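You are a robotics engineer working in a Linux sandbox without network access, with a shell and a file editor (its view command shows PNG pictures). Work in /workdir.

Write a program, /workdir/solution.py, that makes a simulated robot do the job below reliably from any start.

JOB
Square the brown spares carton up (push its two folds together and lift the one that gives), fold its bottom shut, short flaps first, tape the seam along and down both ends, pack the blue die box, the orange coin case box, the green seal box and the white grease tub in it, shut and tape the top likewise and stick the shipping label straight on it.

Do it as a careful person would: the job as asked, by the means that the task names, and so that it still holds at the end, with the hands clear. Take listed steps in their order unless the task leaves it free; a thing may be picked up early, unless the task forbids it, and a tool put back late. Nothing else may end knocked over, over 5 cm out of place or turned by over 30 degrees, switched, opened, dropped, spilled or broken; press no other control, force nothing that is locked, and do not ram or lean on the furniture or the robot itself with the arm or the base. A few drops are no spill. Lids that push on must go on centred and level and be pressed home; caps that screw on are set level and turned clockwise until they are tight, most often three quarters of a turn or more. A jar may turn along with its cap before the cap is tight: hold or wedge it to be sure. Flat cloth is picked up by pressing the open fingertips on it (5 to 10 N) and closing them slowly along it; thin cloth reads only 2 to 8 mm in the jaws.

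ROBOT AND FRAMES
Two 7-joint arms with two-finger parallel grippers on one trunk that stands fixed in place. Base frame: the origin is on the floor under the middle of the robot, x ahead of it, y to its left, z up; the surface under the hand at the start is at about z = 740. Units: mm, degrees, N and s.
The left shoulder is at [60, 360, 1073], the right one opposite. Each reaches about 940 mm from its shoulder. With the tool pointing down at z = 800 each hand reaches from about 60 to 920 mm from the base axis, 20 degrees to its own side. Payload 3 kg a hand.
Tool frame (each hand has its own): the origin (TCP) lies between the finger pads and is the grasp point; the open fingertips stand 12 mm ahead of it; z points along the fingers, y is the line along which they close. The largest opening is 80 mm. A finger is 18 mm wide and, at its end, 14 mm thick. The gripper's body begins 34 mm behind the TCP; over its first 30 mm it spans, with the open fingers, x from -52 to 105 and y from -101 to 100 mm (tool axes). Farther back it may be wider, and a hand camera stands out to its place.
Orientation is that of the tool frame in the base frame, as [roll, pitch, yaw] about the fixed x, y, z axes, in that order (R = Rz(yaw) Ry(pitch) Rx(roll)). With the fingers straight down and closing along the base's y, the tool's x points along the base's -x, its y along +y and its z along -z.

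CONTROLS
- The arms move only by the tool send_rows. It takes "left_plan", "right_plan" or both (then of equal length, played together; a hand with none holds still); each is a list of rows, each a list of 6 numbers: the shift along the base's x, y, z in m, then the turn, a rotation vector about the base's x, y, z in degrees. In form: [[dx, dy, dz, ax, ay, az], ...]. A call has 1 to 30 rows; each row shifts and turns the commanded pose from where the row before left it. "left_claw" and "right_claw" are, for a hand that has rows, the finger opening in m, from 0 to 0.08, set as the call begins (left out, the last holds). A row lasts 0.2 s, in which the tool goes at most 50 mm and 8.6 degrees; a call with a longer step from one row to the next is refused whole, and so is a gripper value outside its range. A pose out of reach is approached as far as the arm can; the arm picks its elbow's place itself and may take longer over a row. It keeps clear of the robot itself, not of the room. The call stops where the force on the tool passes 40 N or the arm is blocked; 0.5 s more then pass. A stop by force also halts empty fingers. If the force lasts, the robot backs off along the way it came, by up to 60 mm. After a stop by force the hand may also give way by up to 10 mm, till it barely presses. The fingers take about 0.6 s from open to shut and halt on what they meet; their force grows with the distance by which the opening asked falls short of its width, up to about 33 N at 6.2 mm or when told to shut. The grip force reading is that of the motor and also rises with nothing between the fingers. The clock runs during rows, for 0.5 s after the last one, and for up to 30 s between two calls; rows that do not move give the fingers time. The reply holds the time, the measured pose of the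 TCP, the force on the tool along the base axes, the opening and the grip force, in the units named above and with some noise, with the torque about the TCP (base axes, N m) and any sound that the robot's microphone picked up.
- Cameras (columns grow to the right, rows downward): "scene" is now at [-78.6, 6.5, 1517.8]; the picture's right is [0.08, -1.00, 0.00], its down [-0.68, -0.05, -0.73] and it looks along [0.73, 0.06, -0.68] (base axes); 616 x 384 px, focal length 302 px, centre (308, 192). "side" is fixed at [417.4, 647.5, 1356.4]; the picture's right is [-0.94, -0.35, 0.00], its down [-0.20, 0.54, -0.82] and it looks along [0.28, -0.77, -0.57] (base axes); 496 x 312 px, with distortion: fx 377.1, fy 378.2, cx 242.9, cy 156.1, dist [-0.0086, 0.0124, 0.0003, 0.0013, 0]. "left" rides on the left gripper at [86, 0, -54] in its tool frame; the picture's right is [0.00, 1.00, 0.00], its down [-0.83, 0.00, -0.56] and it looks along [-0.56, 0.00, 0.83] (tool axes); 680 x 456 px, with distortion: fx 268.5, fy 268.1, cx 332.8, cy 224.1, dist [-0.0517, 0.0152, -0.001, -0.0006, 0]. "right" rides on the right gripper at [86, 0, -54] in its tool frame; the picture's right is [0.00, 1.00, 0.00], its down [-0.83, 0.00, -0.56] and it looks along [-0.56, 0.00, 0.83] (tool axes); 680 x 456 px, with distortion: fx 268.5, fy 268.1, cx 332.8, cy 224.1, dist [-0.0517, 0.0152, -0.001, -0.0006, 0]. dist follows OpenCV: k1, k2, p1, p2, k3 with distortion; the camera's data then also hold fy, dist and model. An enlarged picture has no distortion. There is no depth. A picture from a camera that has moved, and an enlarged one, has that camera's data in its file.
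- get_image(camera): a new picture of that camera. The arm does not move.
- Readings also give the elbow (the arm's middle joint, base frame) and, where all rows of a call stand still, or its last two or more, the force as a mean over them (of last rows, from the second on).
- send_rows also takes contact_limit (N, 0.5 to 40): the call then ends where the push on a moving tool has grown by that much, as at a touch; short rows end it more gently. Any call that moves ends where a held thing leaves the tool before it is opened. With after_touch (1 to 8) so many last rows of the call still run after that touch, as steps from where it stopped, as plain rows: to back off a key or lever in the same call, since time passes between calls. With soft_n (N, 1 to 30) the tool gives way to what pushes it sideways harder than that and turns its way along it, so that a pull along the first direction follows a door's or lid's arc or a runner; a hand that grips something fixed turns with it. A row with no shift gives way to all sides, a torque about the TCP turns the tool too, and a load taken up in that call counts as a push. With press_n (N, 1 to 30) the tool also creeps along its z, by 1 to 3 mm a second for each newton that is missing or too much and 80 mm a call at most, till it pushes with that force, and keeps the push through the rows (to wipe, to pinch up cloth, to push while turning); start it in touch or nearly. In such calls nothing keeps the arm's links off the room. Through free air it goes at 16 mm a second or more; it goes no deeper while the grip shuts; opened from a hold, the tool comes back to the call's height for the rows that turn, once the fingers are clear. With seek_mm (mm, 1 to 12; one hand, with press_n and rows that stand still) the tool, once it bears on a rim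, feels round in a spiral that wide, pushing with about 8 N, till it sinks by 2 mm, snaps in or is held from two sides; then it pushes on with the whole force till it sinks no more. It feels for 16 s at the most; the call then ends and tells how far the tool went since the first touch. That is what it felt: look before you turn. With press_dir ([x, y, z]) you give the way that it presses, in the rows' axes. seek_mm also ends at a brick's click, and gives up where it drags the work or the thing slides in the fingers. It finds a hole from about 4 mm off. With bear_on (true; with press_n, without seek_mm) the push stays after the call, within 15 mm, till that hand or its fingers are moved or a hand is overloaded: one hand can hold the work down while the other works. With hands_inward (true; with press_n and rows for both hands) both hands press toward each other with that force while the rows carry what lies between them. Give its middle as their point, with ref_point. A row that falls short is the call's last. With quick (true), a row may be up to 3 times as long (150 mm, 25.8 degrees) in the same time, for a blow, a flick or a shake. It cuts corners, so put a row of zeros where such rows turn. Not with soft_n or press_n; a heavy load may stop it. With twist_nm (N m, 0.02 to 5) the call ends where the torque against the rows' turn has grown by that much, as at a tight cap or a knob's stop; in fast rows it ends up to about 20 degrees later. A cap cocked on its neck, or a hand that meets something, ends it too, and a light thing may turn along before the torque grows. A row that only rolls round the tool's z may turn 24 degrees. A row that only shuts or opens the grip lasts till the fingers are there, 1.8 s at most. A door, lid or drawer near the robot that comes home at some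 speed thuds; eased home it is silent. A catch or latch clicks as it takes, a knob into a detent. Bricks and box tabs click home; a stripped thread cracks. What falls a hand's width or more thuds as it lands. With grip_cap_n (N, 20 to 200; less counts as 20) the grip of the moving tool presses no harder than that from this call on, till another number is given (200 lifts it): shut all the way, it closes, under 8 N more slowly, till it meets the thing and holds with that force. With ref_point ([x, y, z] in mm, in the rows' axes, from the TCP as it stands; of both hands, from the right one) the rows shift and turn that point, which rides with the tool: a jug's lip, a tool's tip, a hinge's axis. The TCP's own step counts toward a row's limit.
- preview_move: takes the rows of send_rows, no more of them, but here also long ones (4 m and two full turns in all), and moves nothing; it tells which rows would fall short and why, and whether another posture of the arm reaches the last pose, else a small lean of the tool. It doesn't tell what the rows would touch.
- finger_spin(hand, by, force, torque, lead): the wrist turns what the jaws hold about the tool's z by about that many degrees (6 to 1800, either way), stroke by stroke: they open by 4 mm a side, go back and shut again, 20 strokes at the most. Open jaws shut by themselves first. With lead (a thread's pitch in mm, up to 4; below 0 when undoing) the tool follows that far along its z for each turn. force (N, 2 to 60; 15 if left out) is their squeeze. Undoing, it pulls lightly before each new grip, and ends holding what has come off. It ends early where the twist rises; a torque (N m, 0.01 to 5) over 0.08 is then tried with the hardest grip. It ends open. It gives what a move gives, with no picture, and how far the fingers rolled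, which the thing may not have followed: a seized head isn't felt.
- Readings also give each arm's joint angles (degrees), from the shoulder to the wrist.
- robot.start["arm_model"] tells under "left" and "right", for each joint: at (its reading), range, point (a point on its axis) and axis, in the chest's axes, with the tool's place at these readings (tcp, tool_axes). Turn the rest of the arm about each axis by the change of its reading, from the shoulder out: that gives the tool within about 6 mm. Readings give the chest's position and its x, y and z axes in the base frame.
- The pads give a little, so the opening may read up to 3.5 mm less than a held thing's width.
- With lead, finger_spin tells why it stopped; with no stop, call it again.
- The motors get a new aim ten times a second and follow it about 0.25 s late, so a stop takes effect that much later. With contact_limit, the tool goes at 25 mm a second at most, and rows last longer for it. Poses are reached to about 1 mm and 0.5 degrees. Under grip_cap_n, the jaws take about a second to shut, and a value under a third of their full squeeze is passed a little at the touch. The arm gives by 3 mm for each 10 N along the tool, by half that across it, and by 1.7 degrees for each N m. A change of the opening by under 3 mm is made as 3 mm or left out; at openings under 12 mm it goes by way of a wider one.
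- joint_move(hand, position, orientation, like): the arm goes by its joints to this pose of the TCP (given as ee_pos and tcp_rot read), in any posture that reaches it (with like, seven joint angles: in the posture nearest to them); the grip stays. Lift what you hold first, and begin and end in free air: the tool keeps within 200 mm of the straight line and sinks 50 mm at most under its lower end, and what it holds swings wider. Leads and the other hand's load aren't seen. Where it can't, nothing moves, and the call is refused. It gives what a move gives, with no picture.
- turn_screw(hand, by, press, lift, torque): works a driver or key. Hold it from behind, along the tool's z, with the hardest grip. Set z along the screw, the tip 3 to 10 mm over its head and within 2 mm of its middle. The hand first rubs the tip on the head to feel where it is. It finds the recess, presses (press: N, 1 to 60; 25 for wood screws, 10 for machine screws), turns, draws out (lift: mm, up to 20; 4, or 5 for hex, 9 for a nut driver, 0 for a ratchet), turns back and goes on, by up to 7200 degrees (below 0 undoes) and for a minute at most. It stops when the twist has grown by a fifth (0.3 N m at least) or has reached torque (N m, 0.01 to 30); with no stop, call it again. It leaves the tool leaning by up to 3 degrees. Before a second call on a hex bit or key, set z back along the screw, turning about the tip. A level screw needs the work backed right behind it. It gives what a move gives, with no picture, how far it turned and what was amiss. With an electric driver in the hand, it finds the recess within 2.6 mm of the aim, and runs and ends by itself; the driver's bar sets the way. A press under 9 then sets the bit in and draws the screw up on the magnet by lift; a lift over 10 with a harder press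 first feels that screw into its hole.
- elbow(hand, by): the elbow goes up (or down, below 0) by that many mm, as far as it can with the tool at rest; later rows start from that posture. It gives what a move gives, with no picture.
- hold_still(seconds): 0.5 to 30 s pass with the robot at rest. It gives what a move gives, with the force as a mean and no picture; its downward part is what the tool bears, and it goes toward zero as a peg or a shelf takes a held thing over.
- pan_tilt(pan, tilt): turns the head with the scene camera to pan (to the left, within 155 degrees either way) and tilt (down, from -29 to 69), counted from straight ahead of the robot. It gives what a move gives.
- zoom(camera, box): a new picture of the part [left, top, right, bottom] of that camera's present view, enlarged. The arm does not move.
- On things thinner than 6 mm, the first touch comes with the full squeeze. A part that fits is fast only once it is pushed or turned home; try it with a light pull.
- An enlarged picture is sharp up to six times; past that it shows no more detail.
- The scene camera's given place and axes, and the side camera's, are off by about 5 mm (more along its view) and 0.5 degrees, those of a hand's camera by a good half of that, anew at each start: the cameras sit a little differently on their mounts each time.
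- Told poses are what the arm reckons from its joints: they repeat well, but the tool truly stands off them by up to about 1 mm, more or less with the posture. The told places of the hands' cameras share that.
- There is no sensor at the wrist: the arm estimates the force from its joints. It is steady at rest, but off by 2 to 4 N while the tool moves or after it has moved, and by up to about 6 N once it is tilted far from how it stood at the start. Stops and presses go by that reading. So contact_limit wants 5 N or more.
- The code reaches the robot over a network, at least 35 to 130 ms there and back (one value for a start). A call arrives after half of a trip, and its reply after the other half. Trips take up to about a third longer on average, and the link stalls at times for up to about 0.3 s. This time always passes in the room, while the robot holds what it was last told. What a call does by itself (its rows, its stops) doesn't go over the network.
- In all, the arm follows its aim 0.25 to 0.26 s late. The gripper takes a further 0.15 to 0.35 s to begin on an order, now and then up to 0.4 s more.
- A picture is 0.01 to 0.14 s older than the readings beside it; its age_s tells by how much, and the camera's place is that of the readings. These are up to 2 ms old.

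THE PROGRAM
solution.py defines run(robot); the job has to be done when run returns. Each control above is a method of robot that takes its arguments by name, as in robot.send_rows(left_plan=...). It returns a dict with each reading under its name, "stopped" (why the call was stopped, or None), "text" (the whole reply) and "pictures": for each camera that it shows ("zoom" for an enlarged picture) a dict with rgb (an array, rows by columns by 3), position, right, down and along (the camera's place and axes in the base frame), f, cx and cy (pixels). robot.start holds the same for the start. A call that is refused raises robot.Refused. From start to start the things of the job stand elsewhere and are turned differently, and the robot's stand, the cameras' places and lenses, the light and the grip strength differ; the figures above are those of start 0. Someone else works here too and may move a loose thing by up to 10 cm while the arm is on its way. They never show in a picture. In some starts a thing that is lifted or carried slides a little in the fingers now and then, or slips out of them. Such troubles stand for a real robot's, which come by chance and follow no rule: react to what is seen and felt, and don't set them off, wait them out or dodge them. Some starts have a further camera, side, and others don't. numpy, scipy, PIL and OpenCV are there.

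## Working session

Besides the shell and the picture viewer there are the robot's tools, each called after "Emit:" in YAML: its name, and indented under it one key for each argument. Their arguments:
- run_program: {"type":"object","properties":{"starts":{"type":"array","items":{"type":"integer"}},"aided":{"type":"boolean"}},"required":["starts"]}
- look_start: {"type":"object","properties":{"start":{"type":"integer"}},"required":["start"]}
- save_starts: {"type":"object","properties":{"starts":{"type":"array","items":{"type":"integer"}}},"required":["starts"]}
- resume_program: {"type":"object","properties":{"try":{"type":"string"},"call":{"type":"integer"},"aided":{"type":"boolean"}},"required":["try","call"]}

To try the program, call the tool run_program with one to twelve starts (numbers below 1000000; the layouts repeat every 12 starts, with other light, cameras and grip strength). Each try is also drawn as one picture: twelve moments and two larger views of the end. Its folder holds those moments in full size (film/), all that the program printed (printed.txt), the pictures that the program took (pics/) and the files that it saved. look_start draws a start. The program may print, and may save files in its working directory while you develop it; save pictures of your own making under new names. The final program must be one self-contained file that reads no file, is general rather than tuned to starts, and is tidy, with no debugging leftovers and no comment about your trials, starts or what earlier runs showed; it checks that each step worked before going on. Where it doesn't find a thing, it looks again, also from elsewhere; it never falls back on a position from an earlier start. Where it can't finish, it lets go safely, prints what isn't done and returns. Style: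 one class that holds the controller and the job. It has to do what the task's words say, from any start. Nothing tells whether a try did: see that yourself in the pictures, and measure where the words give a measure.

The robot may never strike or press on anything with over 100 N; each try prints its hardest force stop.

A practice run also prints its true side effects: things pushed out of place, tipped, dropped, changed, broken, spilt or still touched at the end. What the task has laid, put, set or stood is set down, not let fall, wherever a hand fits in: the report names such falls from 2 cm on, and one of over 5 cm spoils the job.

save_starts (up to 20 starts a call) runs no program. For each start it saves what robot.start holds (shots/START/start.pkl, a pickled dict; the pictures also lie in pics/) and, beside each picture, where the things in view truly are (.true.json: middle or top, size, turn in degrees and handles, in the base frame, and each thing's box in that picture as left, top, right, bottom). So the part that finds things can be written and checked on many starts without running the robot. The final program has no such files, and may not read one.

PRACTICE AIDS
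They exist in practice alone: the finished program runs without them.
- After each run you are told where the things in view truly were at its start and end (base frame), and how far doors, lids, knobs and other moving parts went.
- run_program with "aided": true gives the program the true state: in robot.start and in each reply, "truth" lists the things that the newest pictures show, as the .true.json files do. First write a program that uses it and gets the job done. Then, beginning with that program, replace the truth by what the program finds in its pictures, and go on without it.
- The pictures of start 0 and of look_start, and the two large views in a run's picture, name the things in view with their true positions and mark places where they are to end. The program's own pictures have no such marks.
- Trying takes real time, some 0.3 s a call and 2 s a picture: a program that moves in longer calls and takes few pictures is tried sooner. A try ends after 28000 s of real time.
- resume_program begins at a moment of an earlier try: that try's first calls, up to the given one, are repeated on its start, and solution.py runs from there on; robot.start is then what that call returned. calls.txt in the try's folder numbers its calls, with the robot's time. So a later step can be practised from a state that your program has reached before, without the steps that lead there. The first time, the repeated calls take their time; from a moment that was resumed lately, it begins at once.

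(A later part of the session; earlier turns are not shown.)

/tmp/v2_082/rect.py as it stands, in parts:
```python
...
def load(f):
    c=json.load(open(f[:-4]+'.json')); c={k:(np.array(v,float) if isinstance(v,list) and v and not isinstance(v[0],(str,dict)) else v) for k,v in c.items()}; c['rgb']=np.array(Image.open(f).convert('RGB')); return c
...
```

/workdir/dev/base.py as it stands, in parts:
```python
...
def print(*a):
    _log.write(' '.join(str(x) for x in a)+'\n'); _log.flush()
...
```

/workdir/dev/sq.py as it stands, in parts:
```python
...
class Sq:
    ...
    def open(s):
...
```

```bash
cd /workdir/v2; cat a_shapes.py; cat truth.py; cat ../dev/off.py; ls ../runs | tail -15
```

```text
def ramp(value, no, yes):
    """Evidence from -1, where value reaches no, to 1, where it reaches yes."""
    return np.clip(2 * (value - no) / (yes - no) - 1, -1, 1)


def block(xs, ys, zs):
    return np.array([(x, y, z) for x in xs for y in ys for z in zs], float)


def drum(x, y, radius, zs):
    return np.array([(x + radius * cos(a), y + radius * sin(a), z) for a in range(0, 360, 15) for z in zs])


def placed(parts, x, y, yaw):
    """A shape (a list of convex parts, each an array of corners) stood on the table."""
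    rotation = turn(Z, yaw)
    return [part @ rotation.T + (x, y, TABLE) for part in parts]


def project(view, points):
    local = (points - view.origin) @ view.axes
    return local[..., :2] / np.maximum(local[..., 2:], 5) * view.focal + view.centre


def back_project(view, pixel, z):
    ray = view.axes @ np.append((pixel - view.centre) / view.focal, 1)
    return view.origin + ray * (z - view.origin[2]) / min(ray[2], -1e-3)


def silhouette(view, parts):
    mask = np.zeros(view.light.shape, np.uint8)
    for part in parts:
        cv2.fillConvexPoly(mask, cv2.convexHull(np.round(project(view, part) * 16).astype(np.int32)), 1, shift=4)
    return mask


def sample(view, image, points):
    """The image's values at the points, and NaN where the view doesn't show them."""
    columns, rows = np.moveaxis(np.round(project(view, points)).astype(int), -1, 0)
    height, width = image.shape
    inside = (0 <= rows) & (rows < height) & (0 <= columns) & (columns < width)
    rows, columns = rows.clip(0, height - 1), columns.clip(0, width - 1)
    return np.where(inside & view.open[rows, columns], image[rows, columns], np.nan)


def evidence(view, *materials):
    """How much each pixel looks like one of the materials: -1 to 1, and 0 where the fingers hide the room."""
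    red, blue, light = view.red, view.blue, view.light
    tests = {
        'table': lambda: [ramp(np.hypot(red, blue), 0.2, 0.1), ramp(light, 0.6, 0.4), ramp(light, -1.0, -0.7)],
        'card': lambda: [ramp(red - blue, 0.18, 0.42), ramp(red, 0.03, 0.15), ramp(blue, -0.03, -0.15), ramp(red, 0.75, 0.6)],
        'tape': lambda: [ramp(blue, -0.45, -0.62), ramp(red, 0.25, 0.35), ramp(red, 0.75, 0.6)],
        'white': lambda: [ramp(light, 0.35, 0.65), ramp(red - blue, 0.35, 0.2)],
        'blue': lambda: [ramp(blue, 0.14, 0.3), ramp(red, 0.02, -0.1)],
        'green': lambda: [ramp(red, -0.1, -0.24), ramp(blue - 0.4 * np.maximum(red, -1.2), -0.03, -0.09)],
        'orange': lambda: [ramp(red + 0.25 * np.maximum(blue, -1), 0.29, 0.37), ramp(blue + 0.22 * red, 0, -0.06)],
        'red': lambda: [ramp(red, 0.45, 0.8), ramp(blue, -0.5, -0.3)],
    }
    return np.max([np.min(tests[material](), axis=0) for material in materials], axis=0) * view.open


def filled(image, convex=False):
    """The evidence with its creases and holes closed over; if convex, each patch is filled to its hull."""
    image = cv2.morphologyEx(image, cv2.MORPH_CLOSE, np.ones((5, 5), np.uint8))
    patches = np.zeros(image.shape, np.uint8)
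    for outline in cv2.findContours((image > 0).astype(np.uint8), cv2.RETR_EXTERNAL, cv2.CHAIN_APPROX_SIMPLE)[0]:
        cv2.fillPoly(patches, [cv2.convexHull(outline) if convex else outline], 1)
    image[cv2.erode(patches, np.ones((3, 3), np.uint8)) > 0] = 1
    return image


def covered(views, maps, parts):
    """The sum of the maps inside the silhouettes of the parts."""
    return sum(float(image[silhouette(view, parts).view(bool)].sum()) for view, image in zip(views, maps))


def fit(views, maps, shape, start, steps):
    """Varies the arguments of shape till its silhouettes cover the most evidence.

    Returns them, and a grade up to 1 that tells how well the inside differs from the surroundings.
    """
    soft = [cv2.GaussianBlur(image, (0, 0), 1.2) for image in maps]
    best = vec(*start)
    for scale in (1, 0.25):
        simplex = np.vstack([best, best + np.diag(steps) * scale])
        best = minimize(lambda values: -covered(views, soft, shape(*values)), best, method='Nelder-Mead',
                        options={'initial_simplex': simplex, 'xatol': 0.15, 'fatol': np.inf, 'maxfev': 400}).x
    inside, around, hidden = [], [], 0
    for view, image in zip(views, maps):
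        mask = silhouette(view, shape(*best))
        near, far = (cv2.dilate(mask, np.ones((size, size), np.uint8)) for size in (5, 11))
        inside += list(image[(mask > 0) & view.open])
        around += list(image[(far > near) & view.open])
        hidden += np.count_nonzero(mask[~view.open])
    seen = min(len(inside), len(around)) > 60 and hidden < 0.6 * len(inside)
    grade = (np.mean(inside) - np.mean(around)) / 2 if seen else 0
    return best, grade


def blobs(view, image, z, least):
    """The middles of the patches of evidence that would cover at least so many mm2 at height z, largest first."""
    mask = cv2.morphologyEx((image > 0).astype(np.uint8), cv2.MORPH_CLOSE, np.ones((5, 5), np.uint8))
    _, _, stats, middles = cv2.connectedComponentsWithStats(mask)
    found = []
    for pixels, middle in zip(stats[1:, cv2.CC_STAT_AREA], middles[1:]):
        point, beside, below = (back_project(view, middle + step, z) for step in ((0, 0), (1, 0), (0, 1)))
        area = pixels * np.linalg.norm(np.cross(beside - point, below - point))
        if area > least and pixels > 25:
            found.append((area, point))
    return [point for _, point in sorted(found, key=lambda patch: -patch[0])]


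FLAT = [block((-LENGTH / 2 - 2, LENGTH / 2 + WIDTH + 2), (-HEIGHT / 2 - FLAP, HEIGHT / 2 + FLAP), (2, 9))]
GUN = [block((-GUN_HANDLE, 10), (-10.6, 10.6), (13, 45.2)), drum(73, 26.5, 36, (58,))]
FLIPPED_GUN = [block((-GUN_HANDLE, -5), (-10.6, 10.6), (13, 45.2)),
               np.array([corner for corner in drum(73, -26.5, 54, (56,)) if corner[1] < -40])]
LID = [drum(0, 0, 24.5, (29, 38))]
TUBS = [[drum(0, 0, 24, (0, 38))], [drum(0, 0, 24, (-19, 19)) @ turn(X, 90) + 24 * Z]]


def label(z):
    return [block((-LABEL_LENGTH / 2, LABEL_LENGTH / 2), (-LABEL_WIDTH / 2, LABEL_WIDTH / 2), (z - TABLE,))]


def held_label(skew, depth, aside):
    """The label in the tool's axes, with its stiff end between the pads and the rest drooping."""
    third = LABEL_LENGTH / 3
    strip = block((-LABEL_WIDTH / 2, LABEL_WIDTH / 2), (0,), (0, third))
    parts, start = [], vec(aside, 0, depth - third)
    for angle in (0, 13, 16):
        parts.append((strip @ turn(X, angle).T + start) @ turn(Y, skew))
        start = start + turn(X, angle) @ Z * third
    return parts


def tube(lean):
    """The opened carton, lying on a long wall."""
    corners = block((-LENGTH / 2 - BOARD, LENGTH / 2 + BOARD), (-HEIGHT / 2 - FLAP, HEIGHT / 2 + FLAP), (0, WIDTH + 2 * BOARD))
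    return [corners + corners[:, 2:] * vec(sin(lean), 0, cos(lean) - 1)]


def standing(rim, short, left, right, shear=0):
    """The standing carton, out of square by shear, with its short, left and right flaps leaning in by these angles."""
    length, width, rim = LENGTH / 2 + BOARD, WIDTH / 2 + BOARD, rim - TABLE
    parts = [block((-length, length), (-width, width), (0, rim))]
    for side, angle in ((1, left), (-1, right)):
        flap = block((2 - LENGTH / 2, LENGTH / 2 - 2), (0, BOARD), (0, FLAP)) @ turn(X, angle).T
        parts.append((flap + (0, WIDTH / 2, rim)) * (1, side, 1))
        flap = block((0, BOARD), (2 - WIDTH / 2, WIDTH / 2 - 2), (0, FLAP)) @ turn(Y, -short).T
        parts.append((flap + (LENGTH / 2, 0, rim - BOARD)) * (side, 1, 1))
    return [part + part[:, 1:2] * vec(sin(shear), cos(shear) - 1, 0) for part in parts]


def box(size):
    length, width, height = size
    return [block((-length / 2, length / 2), (-width / 2, width / 2), (0, height))]


def cloud(xs, ys, zs):
    """Points about 10 mm apart that fill a block."""
    return block(*(span(*limits, 10) for limits in (xs, ys, zs)))


HAND = np.vstack([cloud((-24, 24), (-101, 101), (-94, -34)), cloud((-52, 52), (-45, 45), (-200, -50)),
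                  cloud((24, 106), (-22, 22), (-76, -36))])


def fingers(opening):
    """Points that fill both fingers, in the tool's axes."""
    points = cloud((-9, 9), (opening / 2, opening / 2 + 14), (-34, 12))
    points[:, 1] += np.interp(points[:, 2], [-34, -8], [12, 0])
    return np.vstack([points, points * (1, -1, 1)])


def hits(points, things, margin):
    """Whether any of the points lies within margin of one of the things that stand on the table."""
    for thing in things:
        local = (points - thing.point) @ turn(Z, thing.yaw)
        if (np.abs(local) < np.multiply(thing.size, (0.5, 0.5, 1)) + margin).all(axis=1).any():
            return True
    return False

GUN_GRIP=58
_log=open('log.txt','w')
def say(*a):
    _log.write(' '.join(str(x) for x in a)+'\n'); _log.flush()
np.set_printoptions(precision=1,suppress=True,linewidth=200)
KNOWN=('time:','chest','head pan','left joints allow','right joints allow','stops so far','heard')+tuple(h+k for h in('left_','right_') for k in('ee_pos','tcp_rot','ft_force','moment','grip_width','grasp_force','joint angles','elbow:','mean force'))
import sys
class Dev(CartonJob):
    loud=True
    def __init__(s,robot):
        s.T={}; s.n=0; s.cams={}; super().__init__(robot); s.take(robot.start)
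    def take(s,d):
        for c,p in (d.get('pictures') or {}).items(): s.cams[c]=p
        for x in d.get('truth') or []: s.T[x['name'].replace('brown spares ','')]=dict(x,t=s.n)
    def call(s,name,**kw):
        s.n+=1; d=super().call(name,**kw); s.take(d)
        if name not in('get_image','zoom','preview_move'):
            odd=[l for l in d['text'].split('\n') if not l.startswith(KNOWN)]
            if (odd or d['stopped']) and 'as much as was asked' not in str(odd): say('   !!',s.n,str(odd or d['stopped'])[:200])
        return d
    def move(s,paths,**kw):
        k=len(s.heard); ok=super().move(paths,**kw)
        if s.loud or not ok:
            f=sys._getframe(1)
            while f.f_code.co_name in('go','shift','grip'): f=f.f_back
            o=[]
            for h in paths:
                e=s.pose(h)[0]-s.aim[h][0]; o.append(f"{h[0]}{s.pose(h)[0].round().astype(int)}"+(f" e{e}" if np.abs(e).max()>2 else '')+(f" F{s.force(h).round().astype(int)}" if np.abs(s.force(h)).max()>3.5 else '')+f" w{s.opening(h):.0f}")
            say(f"#{s.n} {s.state['time']:.0f}s {f.f_code.co_name[:12]}",*o,s.heard[k:].replace('heard: ',''))
        return ok
    def q(s,*hs):
        for h in hs or HANDS: say('   q',h,np.round(s.state[h+'_joint angles']).astype(int))
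    def pic(s,c='scene'): return s.call('get_image',camera=c)['pictures'][c]
    def peek(s,c,P,r):
        if c in HANDS:
            p,R=s.pose(c); A=R@np.column_stack([[0,1,0],[-.828,0,-.561],[-.561,0,.828]]); k=dict(position=p+R@vec(86,0,-54),right=A[:,0],down=A[:,1],along=A[:,2],f=268.5,cx=332.8,cy=224.1); W,H=680,456
        else:
            k=s.cams.get(c) or s.pic(c); H,W=k['rgb'].shape[:2]
        d=np.array(P,float)-k['position']; z=d@k['along']; u=k['cx']+k['f']*(d@k['right'])/z; v=k['cy']+k['f']*(d@k['down'])/z
        half=min(W/2,k['f']*r/z); hh=half*H/W; u=np.clip(u,half,W-half); v=np.clip(v,hh,H-hh)
        return s.call('zoom',camera=c,box=[int(u-half),int(v-hh),int(u+half),int(v+hh)])
    def tell(s):
        t=s.T.get('carton',{}); say('   carton',t.get('centre'),'yaw',t.get('yaw'),'tilt',t.get('tilt'),t.get('t'),'|',' '.join(f"{''.join(w[0] for w in n.split()[1:])}={x['now']:.0f}"+('' if x['t']>=s.n-1 else '?') for n,x in sorted(s.T.items(),key=lambda kv:kv[0].split()[::-1]) if 'now' in x and abs(x['now'])>1.5 and n!='carton back wall'))
    NM={'blue':'blue die box','orange':'orange coin case box','green':'green seal box','red':'white grease tub'}
    def fresh(s,name):
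        t=s.T.get(name); return t if t and t['t']>=s.n-1 else None
    def see_goods(s,colour,*a,**k):
        g=super().see_goods(colour,*a,**k); t=s.fresh(s.NM[colour])
        say('  see',colour,g.point[:2],'%.0f'%g.yaw,'' if g.flat else g.size,'g',*['%.2f'%x for x in s.last],*(['err',(g.point-t['centre'])[:2],'%.0f'%wrap(g.yaw-t['yaw'],180)*(colour!='red'),'tilt %s'%t['tilt'] if t['tilt'] else ''] if t else [])); return g
    def see_flat(s,*a):
        super().see_flat(*a); t=s.fresh('carton'); say('  flat',s.mid[:2],'%.1f'%s.yaw,*(['err',(s.mid-t['centre'])[:2],'%.1f'%wrap(s.yaw-t['yaw'],180)] if t else []))
    def label_in(s,view):
        r=super().label_in(view); t=s.fresh('shipping label')
        if r and t: say('  label',r[0],'%.1f'%bearing(r[1]),'err',r[0]+19*r[1]-t['centre'],'%.1f'%wrap(bearing(r[1])-t['yaw']-90,180))
        return r
    def label_in_hand(s,g):
        r=super().label_in_hand(g); t=s.fresh('shipping label'); o=[]
        if t:
            p,R=s.pose('left'); w=heading(t['yaw']); n=R[:,1]; w=unit(w-Z*(w@n)/n[2]); w=w*np.sign(w@R[:,0]); k=np.degrees(np.arctan2(w@R[:,2],w@R[:,0])); o=['true %.1f'%k,turn(Y,k)@R.T@(vec(*t['centre'])-p)]
        say('  label in hand',np.array(g),'->',r and np.array(r),'g%.2f'%s.last,*o); return r
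    def label_on_carton(s,*a):
        r=super().label_on_carton(*a); t=s.fresh('shipping label')
        if r: say('  label on: u %.0f v %.0f angle %.1f'%((r[0]-s.mid)@s.along,(r[0]-s.mid)@s.across,r[1]),t and (r[0]-t['centre'],wrap(t['yaw']+90-s.yaw,180),t['tilt'],t['foot_top_z']))
        return r
    def see_carton(s,views,shape,*a):
        r=super().see_carton(views,shape,*a); t=s.fresh('carton'); o=[]
        if t:
            f=at_height(t['centre'],TABLE); y=s.yaw+wrap(t['yaw']-s.yaw,180); d=s.mid-f
            o=['err u %.1f v %.1f yaw %.1f'%(d@heading(y),abs(d@heading(y+90))-76.7*(shape is not tube),s.yaw-y)]
        say('  carton',s.mid[:2],'%.1f'%s.yaw,r and np.array(r),'grade %.2f'%s.last,*o)
        if t: s.tell()
        return r
    def see_gun(s,*a):
        p,y=super().see_gun(*a); t=s.fresh('red tape gun')
        say('  gun',p[:2],'%.1f'%y,'g%.2f'%s.last+' FLIPPED'*s.gun_flipped,*(['err',(p-GUN_GRIP*heading(t['yaw'])-t['handles'][0])[:2],'%.1f'%wrap(y-t['yaw'])] if t else [])); return p,y
    def handle_in_hand(j):
        r=super().handle_in_hand(); t=j.fresh('red tape gun'); o=[]
        if t:
            p,R=j.pose('right'); h=R.T@(vec(*t['handles'][0])-p); c=R.T@(vec(*t['centre'])-p); d=np.degrees(np.arctan2(c[2]-h[2],h[0]-c[0])); o=['true %.1f'%d,h-turn(Y,d)@vec(GUN_GRIP,0,0)]
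        say('  in hand %.1f'%j.gun_droop,j.gun_shift,*o); return r
    def listen(s,k):
        n=s.heard.count('rip'); r=super().listen(k); say('  listen',k,n,r)
        if k=='near end': s.q('right')
        return r
    def tape_seen(s,*a):
        r=super().tape_seen(*a); say('  cover',r,np.round(np.array(s.last)*100).tolist()); return r
    def in_carton(s,c):
        r=super().in_carton(c); t=s.fresh(s.NM[c]); d=t and vec(*t['centre'])-s.mid
        say('  in carton',c,r and np.array(r),t and (vec(d@s.along,d@s.across),t['foot_top_z'],t['tilt'],round(wrap(t['yaw']-s.yaw,180)))); return r
import pickle,base64,traceback
def work(robot,first=0,last=99,state=None,loud=True):
    j=Dev(robot); j.loud=loud
    if state: vars(j).update(pickle.loads(base64.b64decode(state)))
    if state and first<8 and first!=5: j.overview=j.look('left')
    try:
        for i,(name,step) in list(enumerate(j.steps()))[first:last+1]:
            pickle.dump({k:v for k,v in vars(j).items() if k not in('robot','state','overview','views','T','cams','loud')},open(f'cp{i}.pkl','wb'))
            say(f'== {i} {name} @{j.n} {j.state["time"]:.0f}s'); step()
        j.home(*HANDS); say('== done',j.state['time'])
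    except Exception:
        say(traceback.format_exc()[-700:]); j.pic()
    return j
import sys,glob,json,pickle,time,numpy as np,cv2
src=''.join(open(f).read() for p in 'abcdefg' for f in sorted(glob.glob(f'/workdir/v2/{p}_*.py')))
exec(src)
np.set_printoptions(precision=1,suppress=True,linewidth=200)
class Mock:
    def __init__(s,k):
        s.start=pickle.load(open(f'/workdir/shots/{k}/start.pkl','rb')); s.T={}
        for f in glob.glob(f'/workdir/shots/{k}/pics/*.true.json'):
            for t in json.load(open(f))['things']: s.T[t['name']]=t
    def get_image(s,camera): return dict(s.start,text='')
def draw(view,shapes,rgb=None):
    im=np.clip(np.exp(np.dstack([view.light+view.red*2/3-view.blue/3,view.light-(view.red+view.blue)/3,view.light+view.blue*2/3-view.red/3]))*95-6,0,255).astype(np.uint8).copy()
    im[~view.open]//=2
    for p in shapes:
        cs,_=cv2.findContours(silhouette(view,p),cv2.RETR_LIST,cv2.CHAIN_APPROX_NONE); cv2.drawContours(im,cs,-1,(255,0,255),1)
    return im
from PIL import Image
def loadpic(f):
    c=json.load(open(f[:-4]+'.json')); c={k:(np.array(v,float) if isinstance(v,list) and v and not isinstance(v[0],(str,dict)) else v) for k,v in c.items()}; c['rgb']=np.array(Image.open(f).convert('RGB')); return c
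CAM=np.column_stack([[0,1,0],[-.8278,0,-.561],[-.561,0,.8278]])
def view_from(j,f,w):
    hand='left' if 'left' in f.split('/')[-1] else 'right'; c=loadpic(f); R=np.column_stack([c['right'],c['down'],c['along']])@CAM.T
    st=dict(j.state,text='',pictures={hand:c}); st[hand+'_ee_pos']=c['position']-R@vec(86,0,-54); st[hand+'_tcp_rot']=Rotation.from_matrix(R).as_euler('xyz',degrees=True); st[hand+'_grip_width']=w
    old=j.robot.get_image; j.robot.get_image=lambda camera:st; v=j.look(hand); j.robot.get_image=old; return v
def sheet(ims,cols,scale=1,out='/tmp/m.png'):
    ims=[cv2.resize(i,None,fx=scale,fy=scale,interpolation=cv2.INTER_AREA) for i in ims]; ims+=[ims[0]*0]*(-len(ims)%cols)
    Image.fromarray(np.vstack([np.hstack(ims[i:i+cols]) for i in range(0,len(ims),cols)])).save(out)
087_start66
087_start67
087_start68
088_start69
088_start70
088_start71
088_start72
088_start73
088_start74
088_start75
088_start76
088_start77
088_start78
088_start79
088_start80
```

```bash
cd /workdir/runs/088_start75; ls . pics | head -60; sed -n 50,80p calls.txt | cut -c1-260; cat printed.txt
```

```text
.:
calls.txt
film
film.png
pics
printed.txt
solution.py

pics:
000_left.json
000_left.png
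000_right.json
000_right.png
000_scene.json
000_scene.png
000_side.json
000_side.png
002_left.json
002_left.png
003_right.json
003_right.png
004_right.json
004_right.png
005_right.json
005_right.png
006_left.json
006_left.png
007_left.json
007_left.png
008_left.json
008_left.png
009_left.json
009_left.png
010_left.json
010_left.png
011_left.json
011_left.png
015_left.json
015_left.png
028_left.json
028_left.png
033_left.json
033_left.png
044_left.json
044_left.png
047_left.json
047_left.png
051_left.json
051_left.png
064_left.json
064_left.png
069_left.json
069_left.png
082_left.json
082_left.png
085_left.json
085_left.png
087_left.json
087_left.png
089_left.json
50 76.6 s send_rows
51 78.6 s send_rows
52 78.7 s get_image
53 80.1 s send_rows
54 83.5 s send_rows
55 84.5 s send_rows
56 84.6 s get_image
57 85.9 s send_rows
58 87.2 s send_rows
59 89.8 s send_rows
60 91.6 s send_rows
61 92.8 s send_rows
62 98.0 s send_rows
63 102.0 s send_rows
64 103.8 s send_rows
65 105.8 s send_rows
66 106.0 s get_image
67 109.4 s send_rows
68 109.5 s get_image
69 111.3 s send_rows
70 111.4 s get_image
71 113.8 s send_rows
72 113.8 s get_image
73 117.3 s send_rows
Stopped because cannot find the grease tub. Not done: move the goods aside; square the carton up; stand the carton up; fold the bottom shut; tape the bottom; turn the carton upright; pack the goods; fold the top shut; tape the top; stick the label on
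```

```bash
cd /workdir/runs/088_start73; ls . film; cat printed.txt; tail -14 calls.txt | cut -c1-260; ls pics | tail -5
```

```text
.:
calls.txt
film
film.png
pics
printed.txt
solution.py

film:
00_0s.png
01_44s.png
02_74s.png
03_111s.png
04_165s.png
05_209s.png
06_302s.png
07_376s.png
08_523s.png
09_725s.png
10_806s.png
11_898s.png
374 856.2 s send_rows
375 858.9 s send_rows
376 863.0 s send_rows
377 863.0 s get_image
378 867.8 s send_rows
379 872.1 s send_rows
380 873.9 s send_rows
381 879.4 s send_rows
382 879.4 s get_image
383 881.2 s send_rows
384 885.2 s send_rows
385 889.7 s send_rows
386 894.3 s send_rows
387 898.1 s send_rows
421_left.png
428_right.json
428_right.png
433_right.json
433_right.png
```

```bash
cd /workdir/runs/088_start75; ls pics/*.png | tail -8; rm -f /tmp/m.png; python3 - <<'E'
from PIL import Image
import numpy as np
fs=['069_left','082_left','085_left','087_left']
ims=[np.array(Image.open(f'pics/{f}.png').convert('RGB')) for f in fs]
Image.fromarray(np.vstack([np.hstack(ims[:2]),np.hstack(ims[2:])])).save('/tmp/m.png')
E
```

```text
pics/047_left.png
pics/051_left.png
pics/064_left.png
pics/069_left.png
pics/082_left.png
pics/085_left.png
pics/087_left.png
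pics/089_left.png
```

View /tmp/m.png

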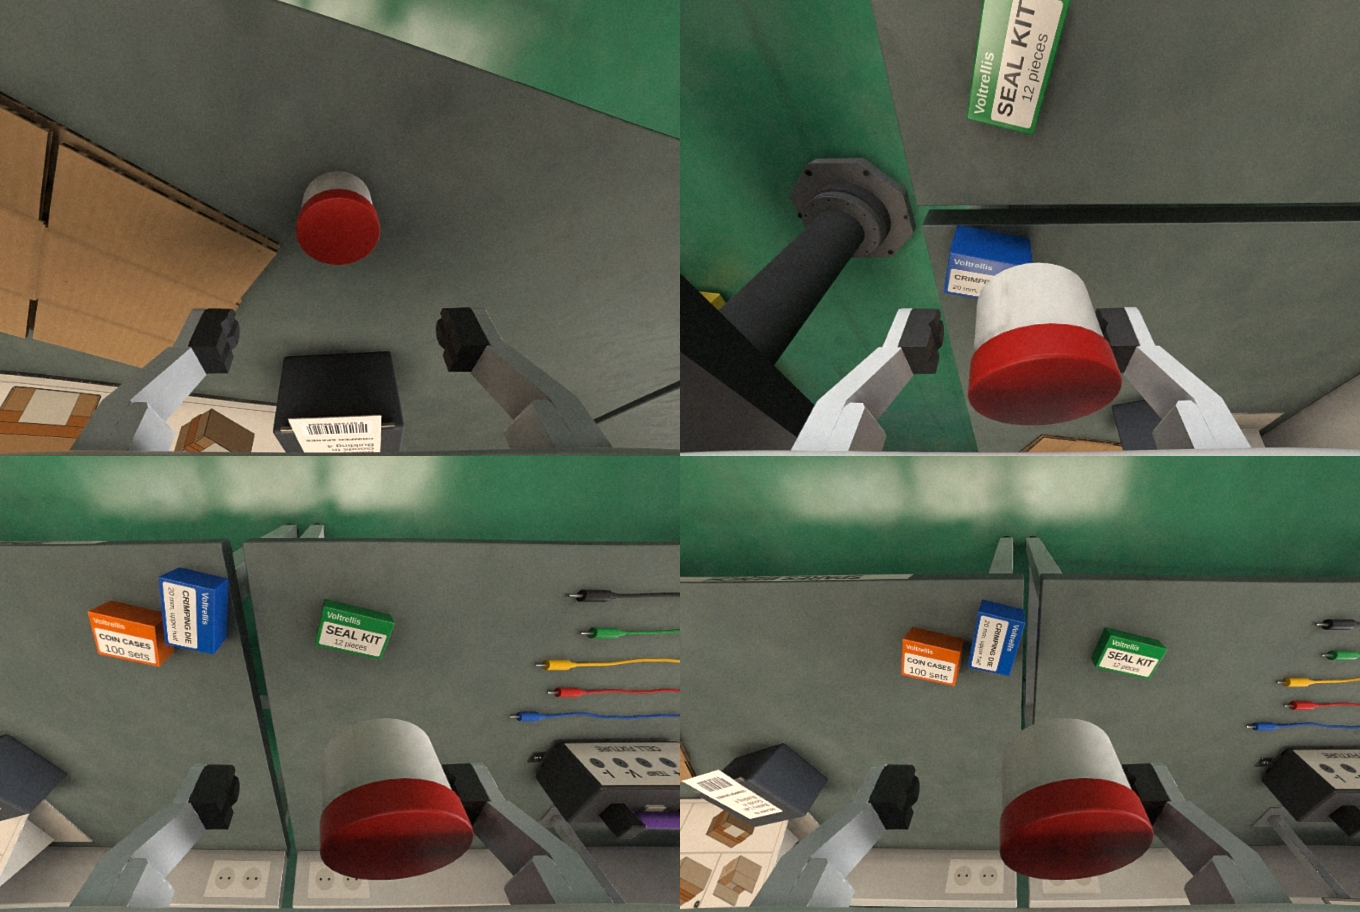

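View /workdir/runs/088_start73/film.png

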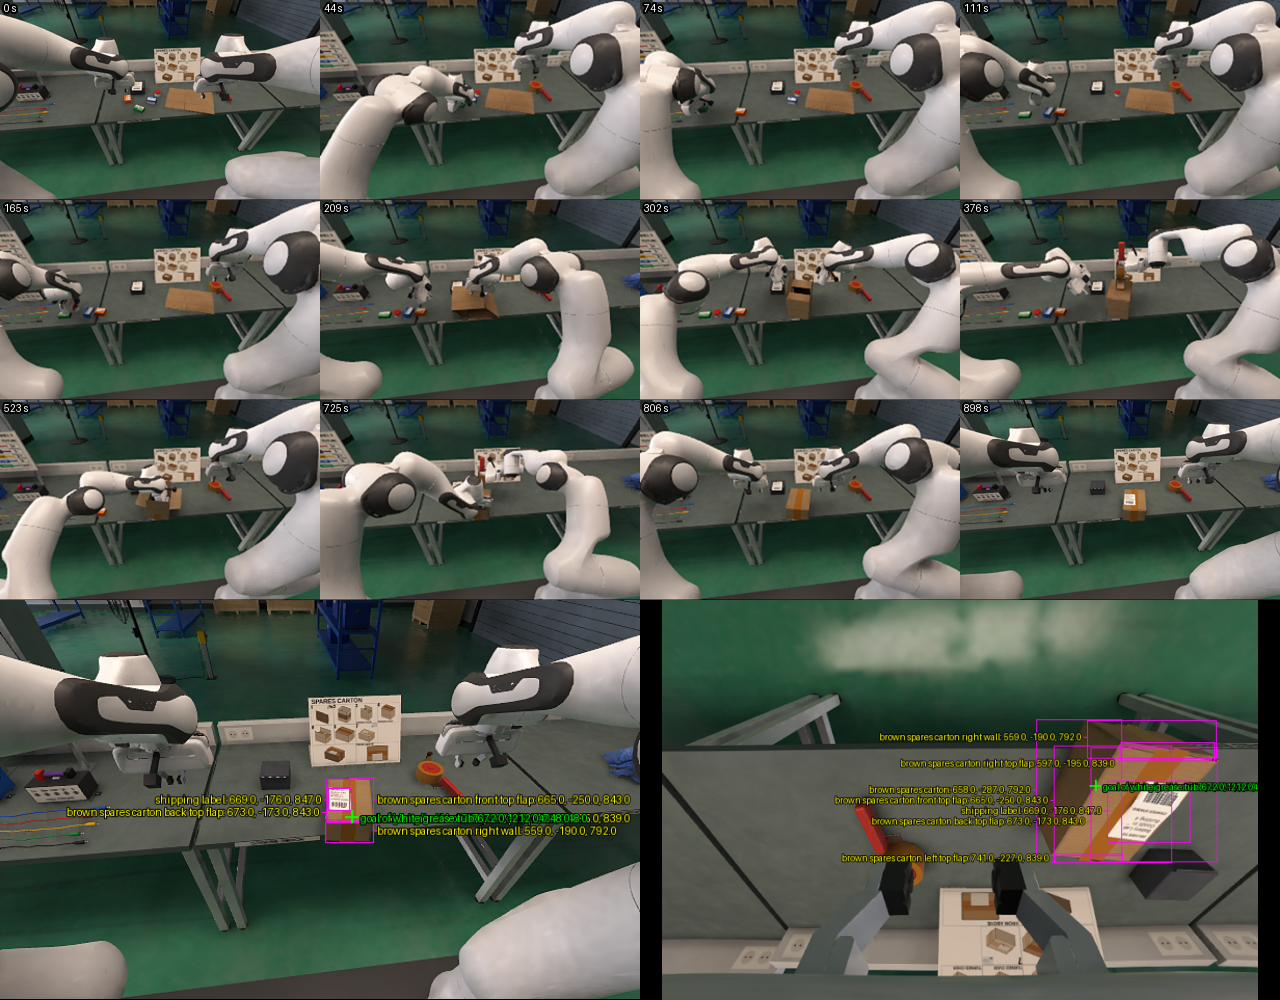

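```bash
cd /workdir/runs; rm -f /tmp/m.png; python3 - <<'E'
from PIL import Image
import numpy as np,glob
ims=[]
for s in (73,74):
    fs=sorted(glob.glob(f'088_start{s}/pics/*_right.png'))[-2:]
    print(fs)
    row=[np.array(Image.open(f).convert('RGB')) for f in fs]
    ims.append(np.hstack(row))
Image.fromarray(np.vstack(ims)).save('/tmp/m.png')
for s in (73,74):
    f=sorted(glob.glob(f'088_start{s}/film/*.png'))[-1]; print(Image.open(f).size)
E
tail -22 088_start73/calls.txt | tr '\n' ';'; echo; tail -22 088_start74/calls.txt | tr '\n' ';'
```

```text
['088_start73/pics/428_right.png', '088_start73/pics/433_right.png']
['088_start74/pics/444_right.png', '088_start74/pics/449_right.png']
(640, 400)
(640, 400)
366 839.9 s send_rows;367 840.0 s get_image;368 840.0 s get_image;369 842.5 s send_rows;370 844.8 s send_rows;371 844.9 s get_image;372 849.9 s send_rows;373 852.0 s send_rows;374 856.2 s send_rows;375 858.9 s send_rows;376 863.0 s send_rows;377 863.0 s get_image;378 867.8 s send_rows;379 872.1 s send_rows;380 873.9 s send_rows;381 879.4 s send_rows;382 879.4 s get_image;383 881.2 s send_rows;384 885.2 s send_rows;385 889.7 s send_rows;386 894.3 s send_rows;387 898.1 s send_rows;
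380 833.2 s send_rows;381 833.3 s get_image;382 833.4 s get_image;383 835.6 s send_rows;384 837.4 s send_rows;385 837.4 s get_image;386 842.1 s send_rows;387 844.5 s send_rows;388 848.7 s send_rows;389 851.3 s send_rows;390 855.3 s send_rows;391 855.3 s get_image;392 860.1 s send_rows;393 864.5 s send_rows;394 866.2 s send_rows;395 871.8 s send_rows;396 871.9 s get_image;397 873.8 s send_rows;398 877.7 s send_rows;399 882.3 s send_rows;400 886.9 s send_rows;401 890.9 s send_rows;
```

View /tmp/m.png

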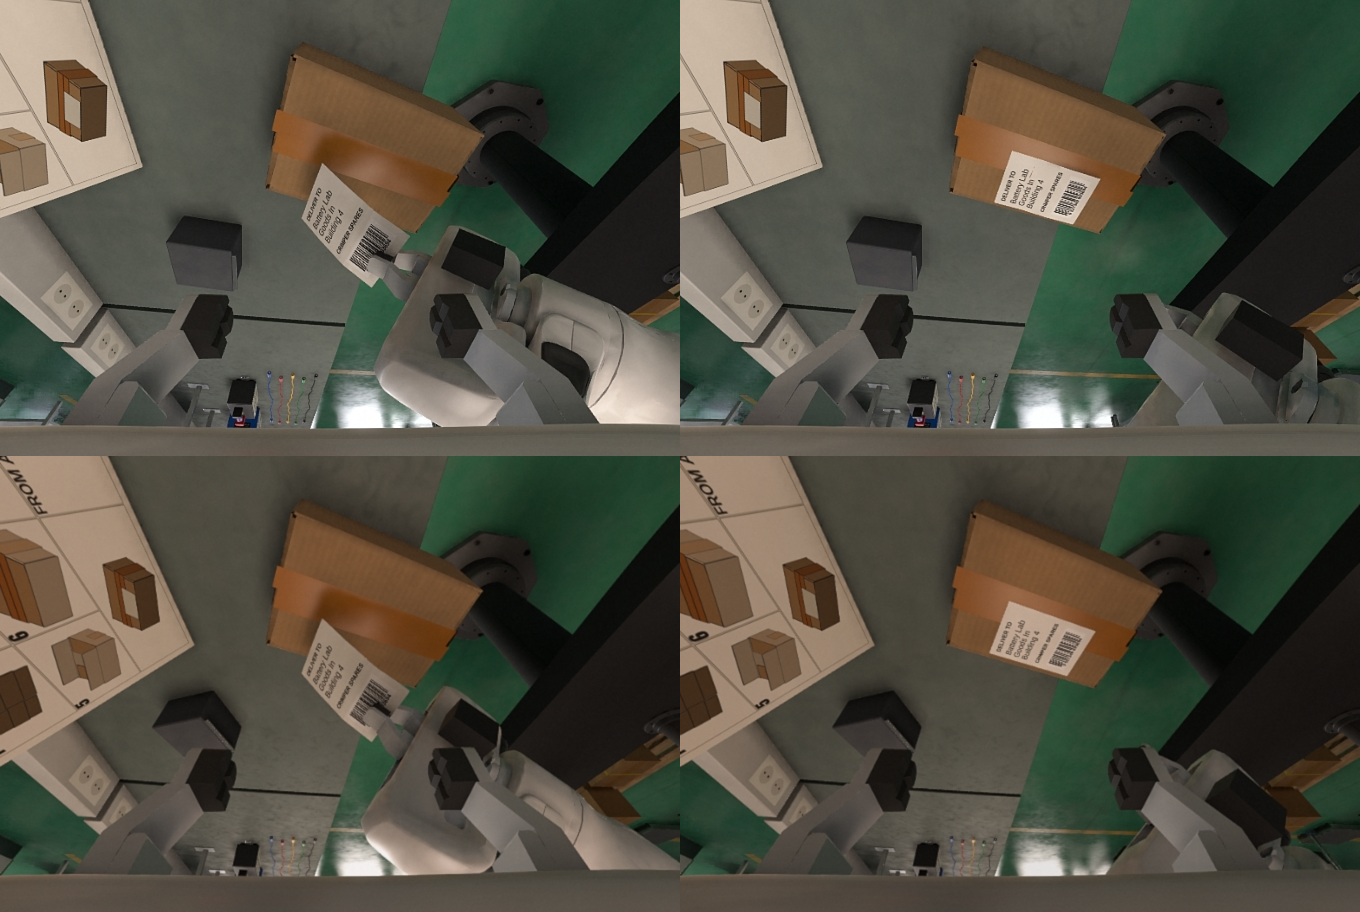

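```bash
cd /workdir/runs; rm -f /tmp/m.png; python3 - <<'E'
from PIL import Image
import numpy as np,glob
ims=[]
for s in (73,74):
    f=sorted(glob.glob(f'088_start{s}/film/*.png'))[-1]
    im=Image.open(f).convert('RGB').crop((305,160,395,250)).resize((630,630),Image.LANCZOS); ims.append(np.array(im))
a=np.hstack(ims)
im=Image.open('088_start73/pics/433_right.png').convert('RGB').crop((290,130,450,250)).resize((630,472),Image.LANCZOS)
im2=Image.open('088_start74/pics/449_right.png').convert('RGB').crop((290,130,450,250)).resize((630,472),Image.LANCZOS)
Image.fromarray(np.vstack([a,np.hstack([np.array(im),np.array(im2)])])).save('/tmp/m.png')
E
grep -h "label on\|label in hand" 087_start*/log.txt 086_start*/log.txt 2>/dev/null | cut -c1-170 | head -50
```

```text
== 10 stick the label on @328 757s
  label in hand [ 0. 29.  0.] -> [ 0.6 29.4  1. ] g0.92 true 0.4 [-1.  -9.1 45.4]
  label on: u -1 v 34 angle 0.1 (array([1.3, 0. , 1.4]), np.float64(-0.16544875047908647), 0, [845.0, 845.0])
== 10 stick the label on @362 842s
  label in hand [15.9 29.   0. ] -> [16.  30.9  2.8] g0.91 true 15.7 [ 0.7 -9.  47.1]
  label on: u 1 v 32 angle -0.7 (array([ 1.5, -1.2,  1.4]), np.float64(0.060224756732125684), 0, [845.0, 845.0])
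== 10 stick the label on @361 869s
  label in hand [ 0. 29.  0.] -> [ 0.9 29.4  1.9] g0.91 true 0.1 [ 3.5 -8.8 46.3]
  label on: u -0 v 31 angle -0.4 (array([-0.4, -5.3,  1.4]), np.float64(0.44272412886004986), 0, [845.0, 845.0])
== 10 stick the label on @330 760s
  label in hand [27.9 29.   0. ] -> [28.7 28.3  0.8] g0.89 true 28.1 [ 0.3 -9.9 46. ]
  label on: u 0 v 34 angle 0.4 (array([ 0.4, -2. ,  1.4]), np.float64(0.6184098716667563), 0, [845.0, 845.0])
== 10 stick the label on @376 877s
  label in hand [13.2 29.   0. ] -> [12.9 28.8 -2.8] g0.92 true 13.3 [-1.5 -9.6 44.8]
  label on: u 0 v 33 angle -0.1 (array([ 1.6, -2.8,  1.4]), np.float64(-0.305592670161019), 0, [845.0, 845.0])
== 10 stick the label on @333 752s
  label in hand [ 0. 29.  0.] -> [ 1.1 30.5 -1.1] g0.90 true 0.5 [-0.8 -8.4 45.2]
  label on: u 2 v 33 angle 0.6 (array([ 1.8, -3. ,  1.4]), np.float64(0.7264126337165919), 0, [845.0, 845.0])
== 10 stick the label on @386 864s
  label in hand [ 0. 29.  0.] -> [ 0.7 29.   0.9] g0.93 true 1.0 [ 1.3 -9.6 46.4]
  label on: u 1 v 33 angle 0.3 (array([-1. , -1.5,  1.4]), np.float64(0.24525003658698097), 0, [845.0, 845.0])
== 10 stick the label on @382 895s
  label in hand [10.7 29.   0. ] -> [11.4 37.3  0.5] g0.89 true 11.4 [ 0.1 -8.4 52.5]
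  label on: u -1 v 32 angle -0.7 (array([ 0.9, -3. ,  1.4]), np.float64(-0.4674818382828647), 1, [845.0, 846.0])
== 10 stick the label on @364 828s
  label in hand [21.9 29.   0. ] -> [23.1 28.4  0.5] g0.90 true 22.0 [ 0.4 -8.3 44.1]
  label on: u 2 v 33 angle 0.0 (array([ 1. , -3.2,  1.4]), np.float64(0.7561474699338362), 0, [845.0, 845.0])
== 10 stick the label on @352 808s
  label in hand [10.7 29.   0. ] -> [11.5 30.3  1.6] g0.90 true 10.8 [ 3.2 -9.3 45.4]
  label on: u -0 v 32 angle 0.6 (array([ 0.3, -5.5,  1.4]), np.float64(0.8466297986792313), 0, [845.0, 845.0])
== 10 stick the label on @339 769s
  label in hand [ 4.2 29.   0. ] -> [ 3.3 34.2  0.2] g0.89 true 2.8 [-0.9 -8.8 51.5]
  label on: u 1 v 31 angle -0.7 (array([ 1.4, -2. ,  1.4]), np.float64(-0.24743954280931746), 0, [845.0, 845.0])
== 10 stick the label on @343 777s
  label in hand [10.3 29.   0. ] -> [11.9 31.7 -2.1] g0.89 true 11.9 [ -0.8 -11.3  48.4]
  label on: u 1 v 34 angle 0.5 (array([ 1.3, -1.7,  1.4]), np.float64(0.849299592798971), 0, [845.0, 845.0])
```

View /tmp/m.png

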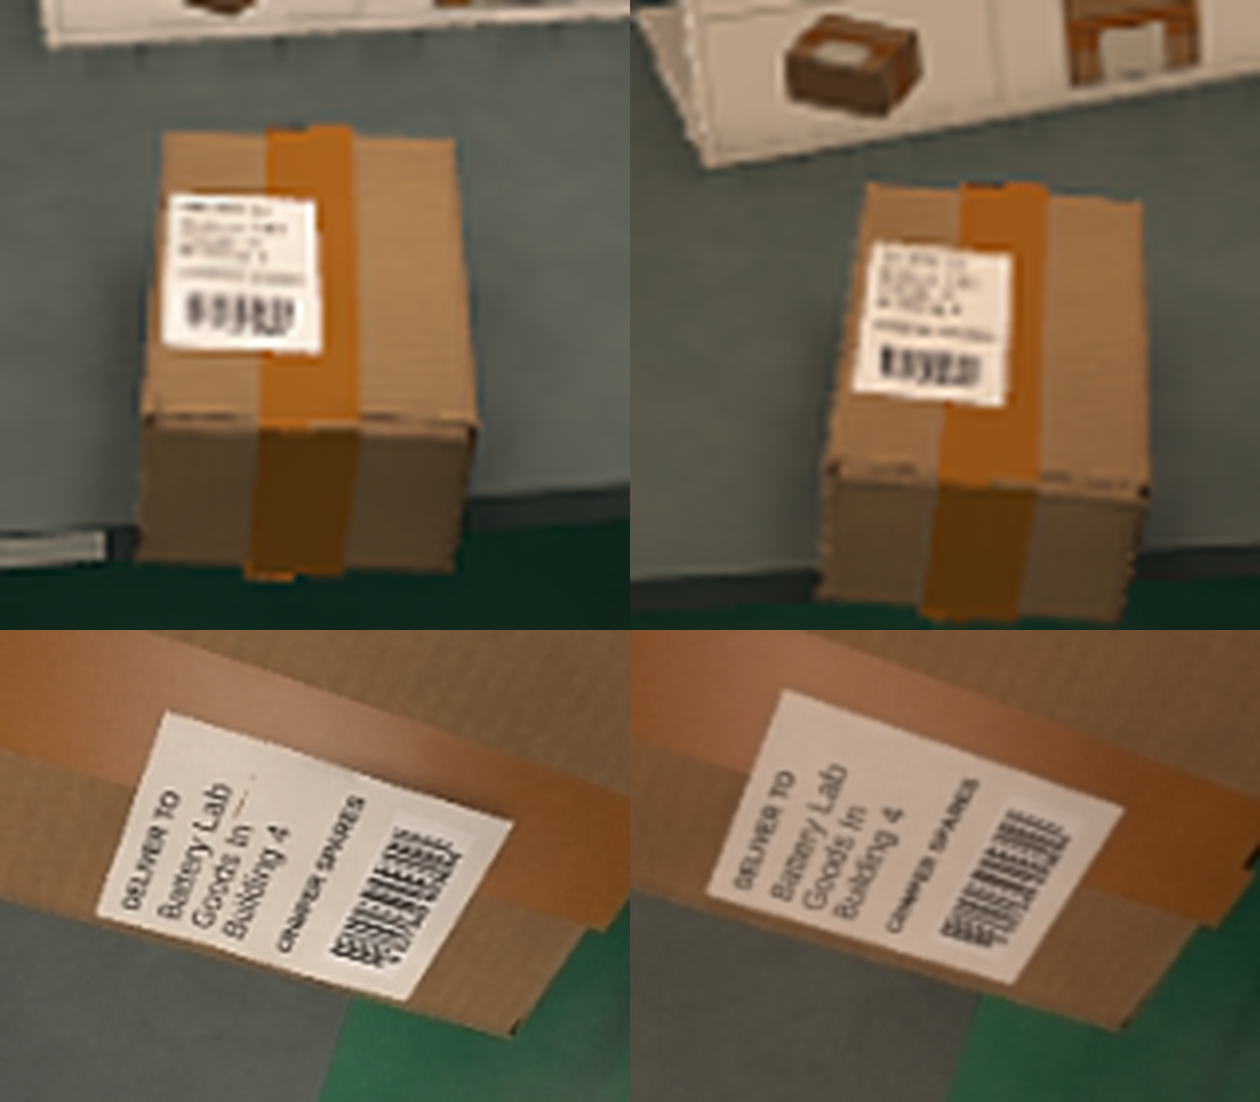

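```bash
cd /workdir; ls shots | head -30 | tr '\n' ' '; cat > /tmp/l73.py <<'E'
exec(open('/workdir/dev/off.py').read())
import os
for s,a,b in ((73,428,433),(74,444,449)):
    d=f'/workdir/runs/088_start{s}/pics/'
    print(sorted(os.listdir(d))[-14:])
    print(json.load(open(d+f'{a}_right.json')))
E
python3 /tmp/l73.py; grep -n "label" -i /workdir/dev/*.md /workdir/dev/notes* 2>/dev/null | head; ls dev
```

```text
0 1 10 11 2 3 4 5 6 7 8 9 ['408_right.json', '408_right.png', '412_left.json', '412_left.png', '417_left.json', '417_left.png', '418_right.json', '418_right.png', '421_left.json', '421_left.png', '428_right.json', '428_right.png', '433_right.json', '433_right.png']
{'position': [737.4, -354.4, 1129.7], 'right': [-0.99, -0.141, 0.003], 'down': [-0.106, 0.7574, 0.6444], 'along': [-0.0931, 0.6376, -0.7647], 'f': 268.5, 'cx': 332.8, 'cy': 224.1, 'fy': 268.1, 'dist': [-0.0517, 0.0152, -0.001, -0.0006, 0], 'model': 'radial', 'age_s': 0.042}
['425_right.json', '425_right.png', '428_left.json', '428_left.png', '433_left.json', '433_left.png', '434_right.json', '434_right.png', '438_left.json', '438_left.png', '444_right.json', '444_right.png', '449_right.json', '449_right.png']
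{'position': [686.4, -355.0, 1130.6], 'right': [-0.9913, -0.1314, 0.0025], 'down': [-0.0987, 0.7564, 0.6466], 'along': [-0.0869, 0.6408, -0.7628], 'f': 268.5, 'cx': 332.8, 'cy': 224.1, 'fy': 268.1, 'dist': [-0.0517, 0.0152, -0.001, -0.0006, 0], 'model': 'radial', 'age_s': 0.027}
base.py
base0.py
col.py
col2.py
droop.py
droop2.py
dry.py
e1.py
e2.py
e3.py
ed.py
ends.py
far.py
fing.py
flap.py
flip.py
gg.py
gun.py
guns.py
inc.py
k0.py
k1.py
k2.py
k3.py
k4.py
k5.py
k6.py
kin.py
lab.py
lay.py
lg
mc.py
mk
mkl.py
mont.py
off.py
pr
sm
sq.py
st.py
t1.py
t10.py
t11.py
t12.py
t2.py
t3.py
t4.py
t5.py
t6.py
t7.py
t8.py
t9.py
tabs.py
top.py
turn.py
two.py
yaw.py
zm
zr
```

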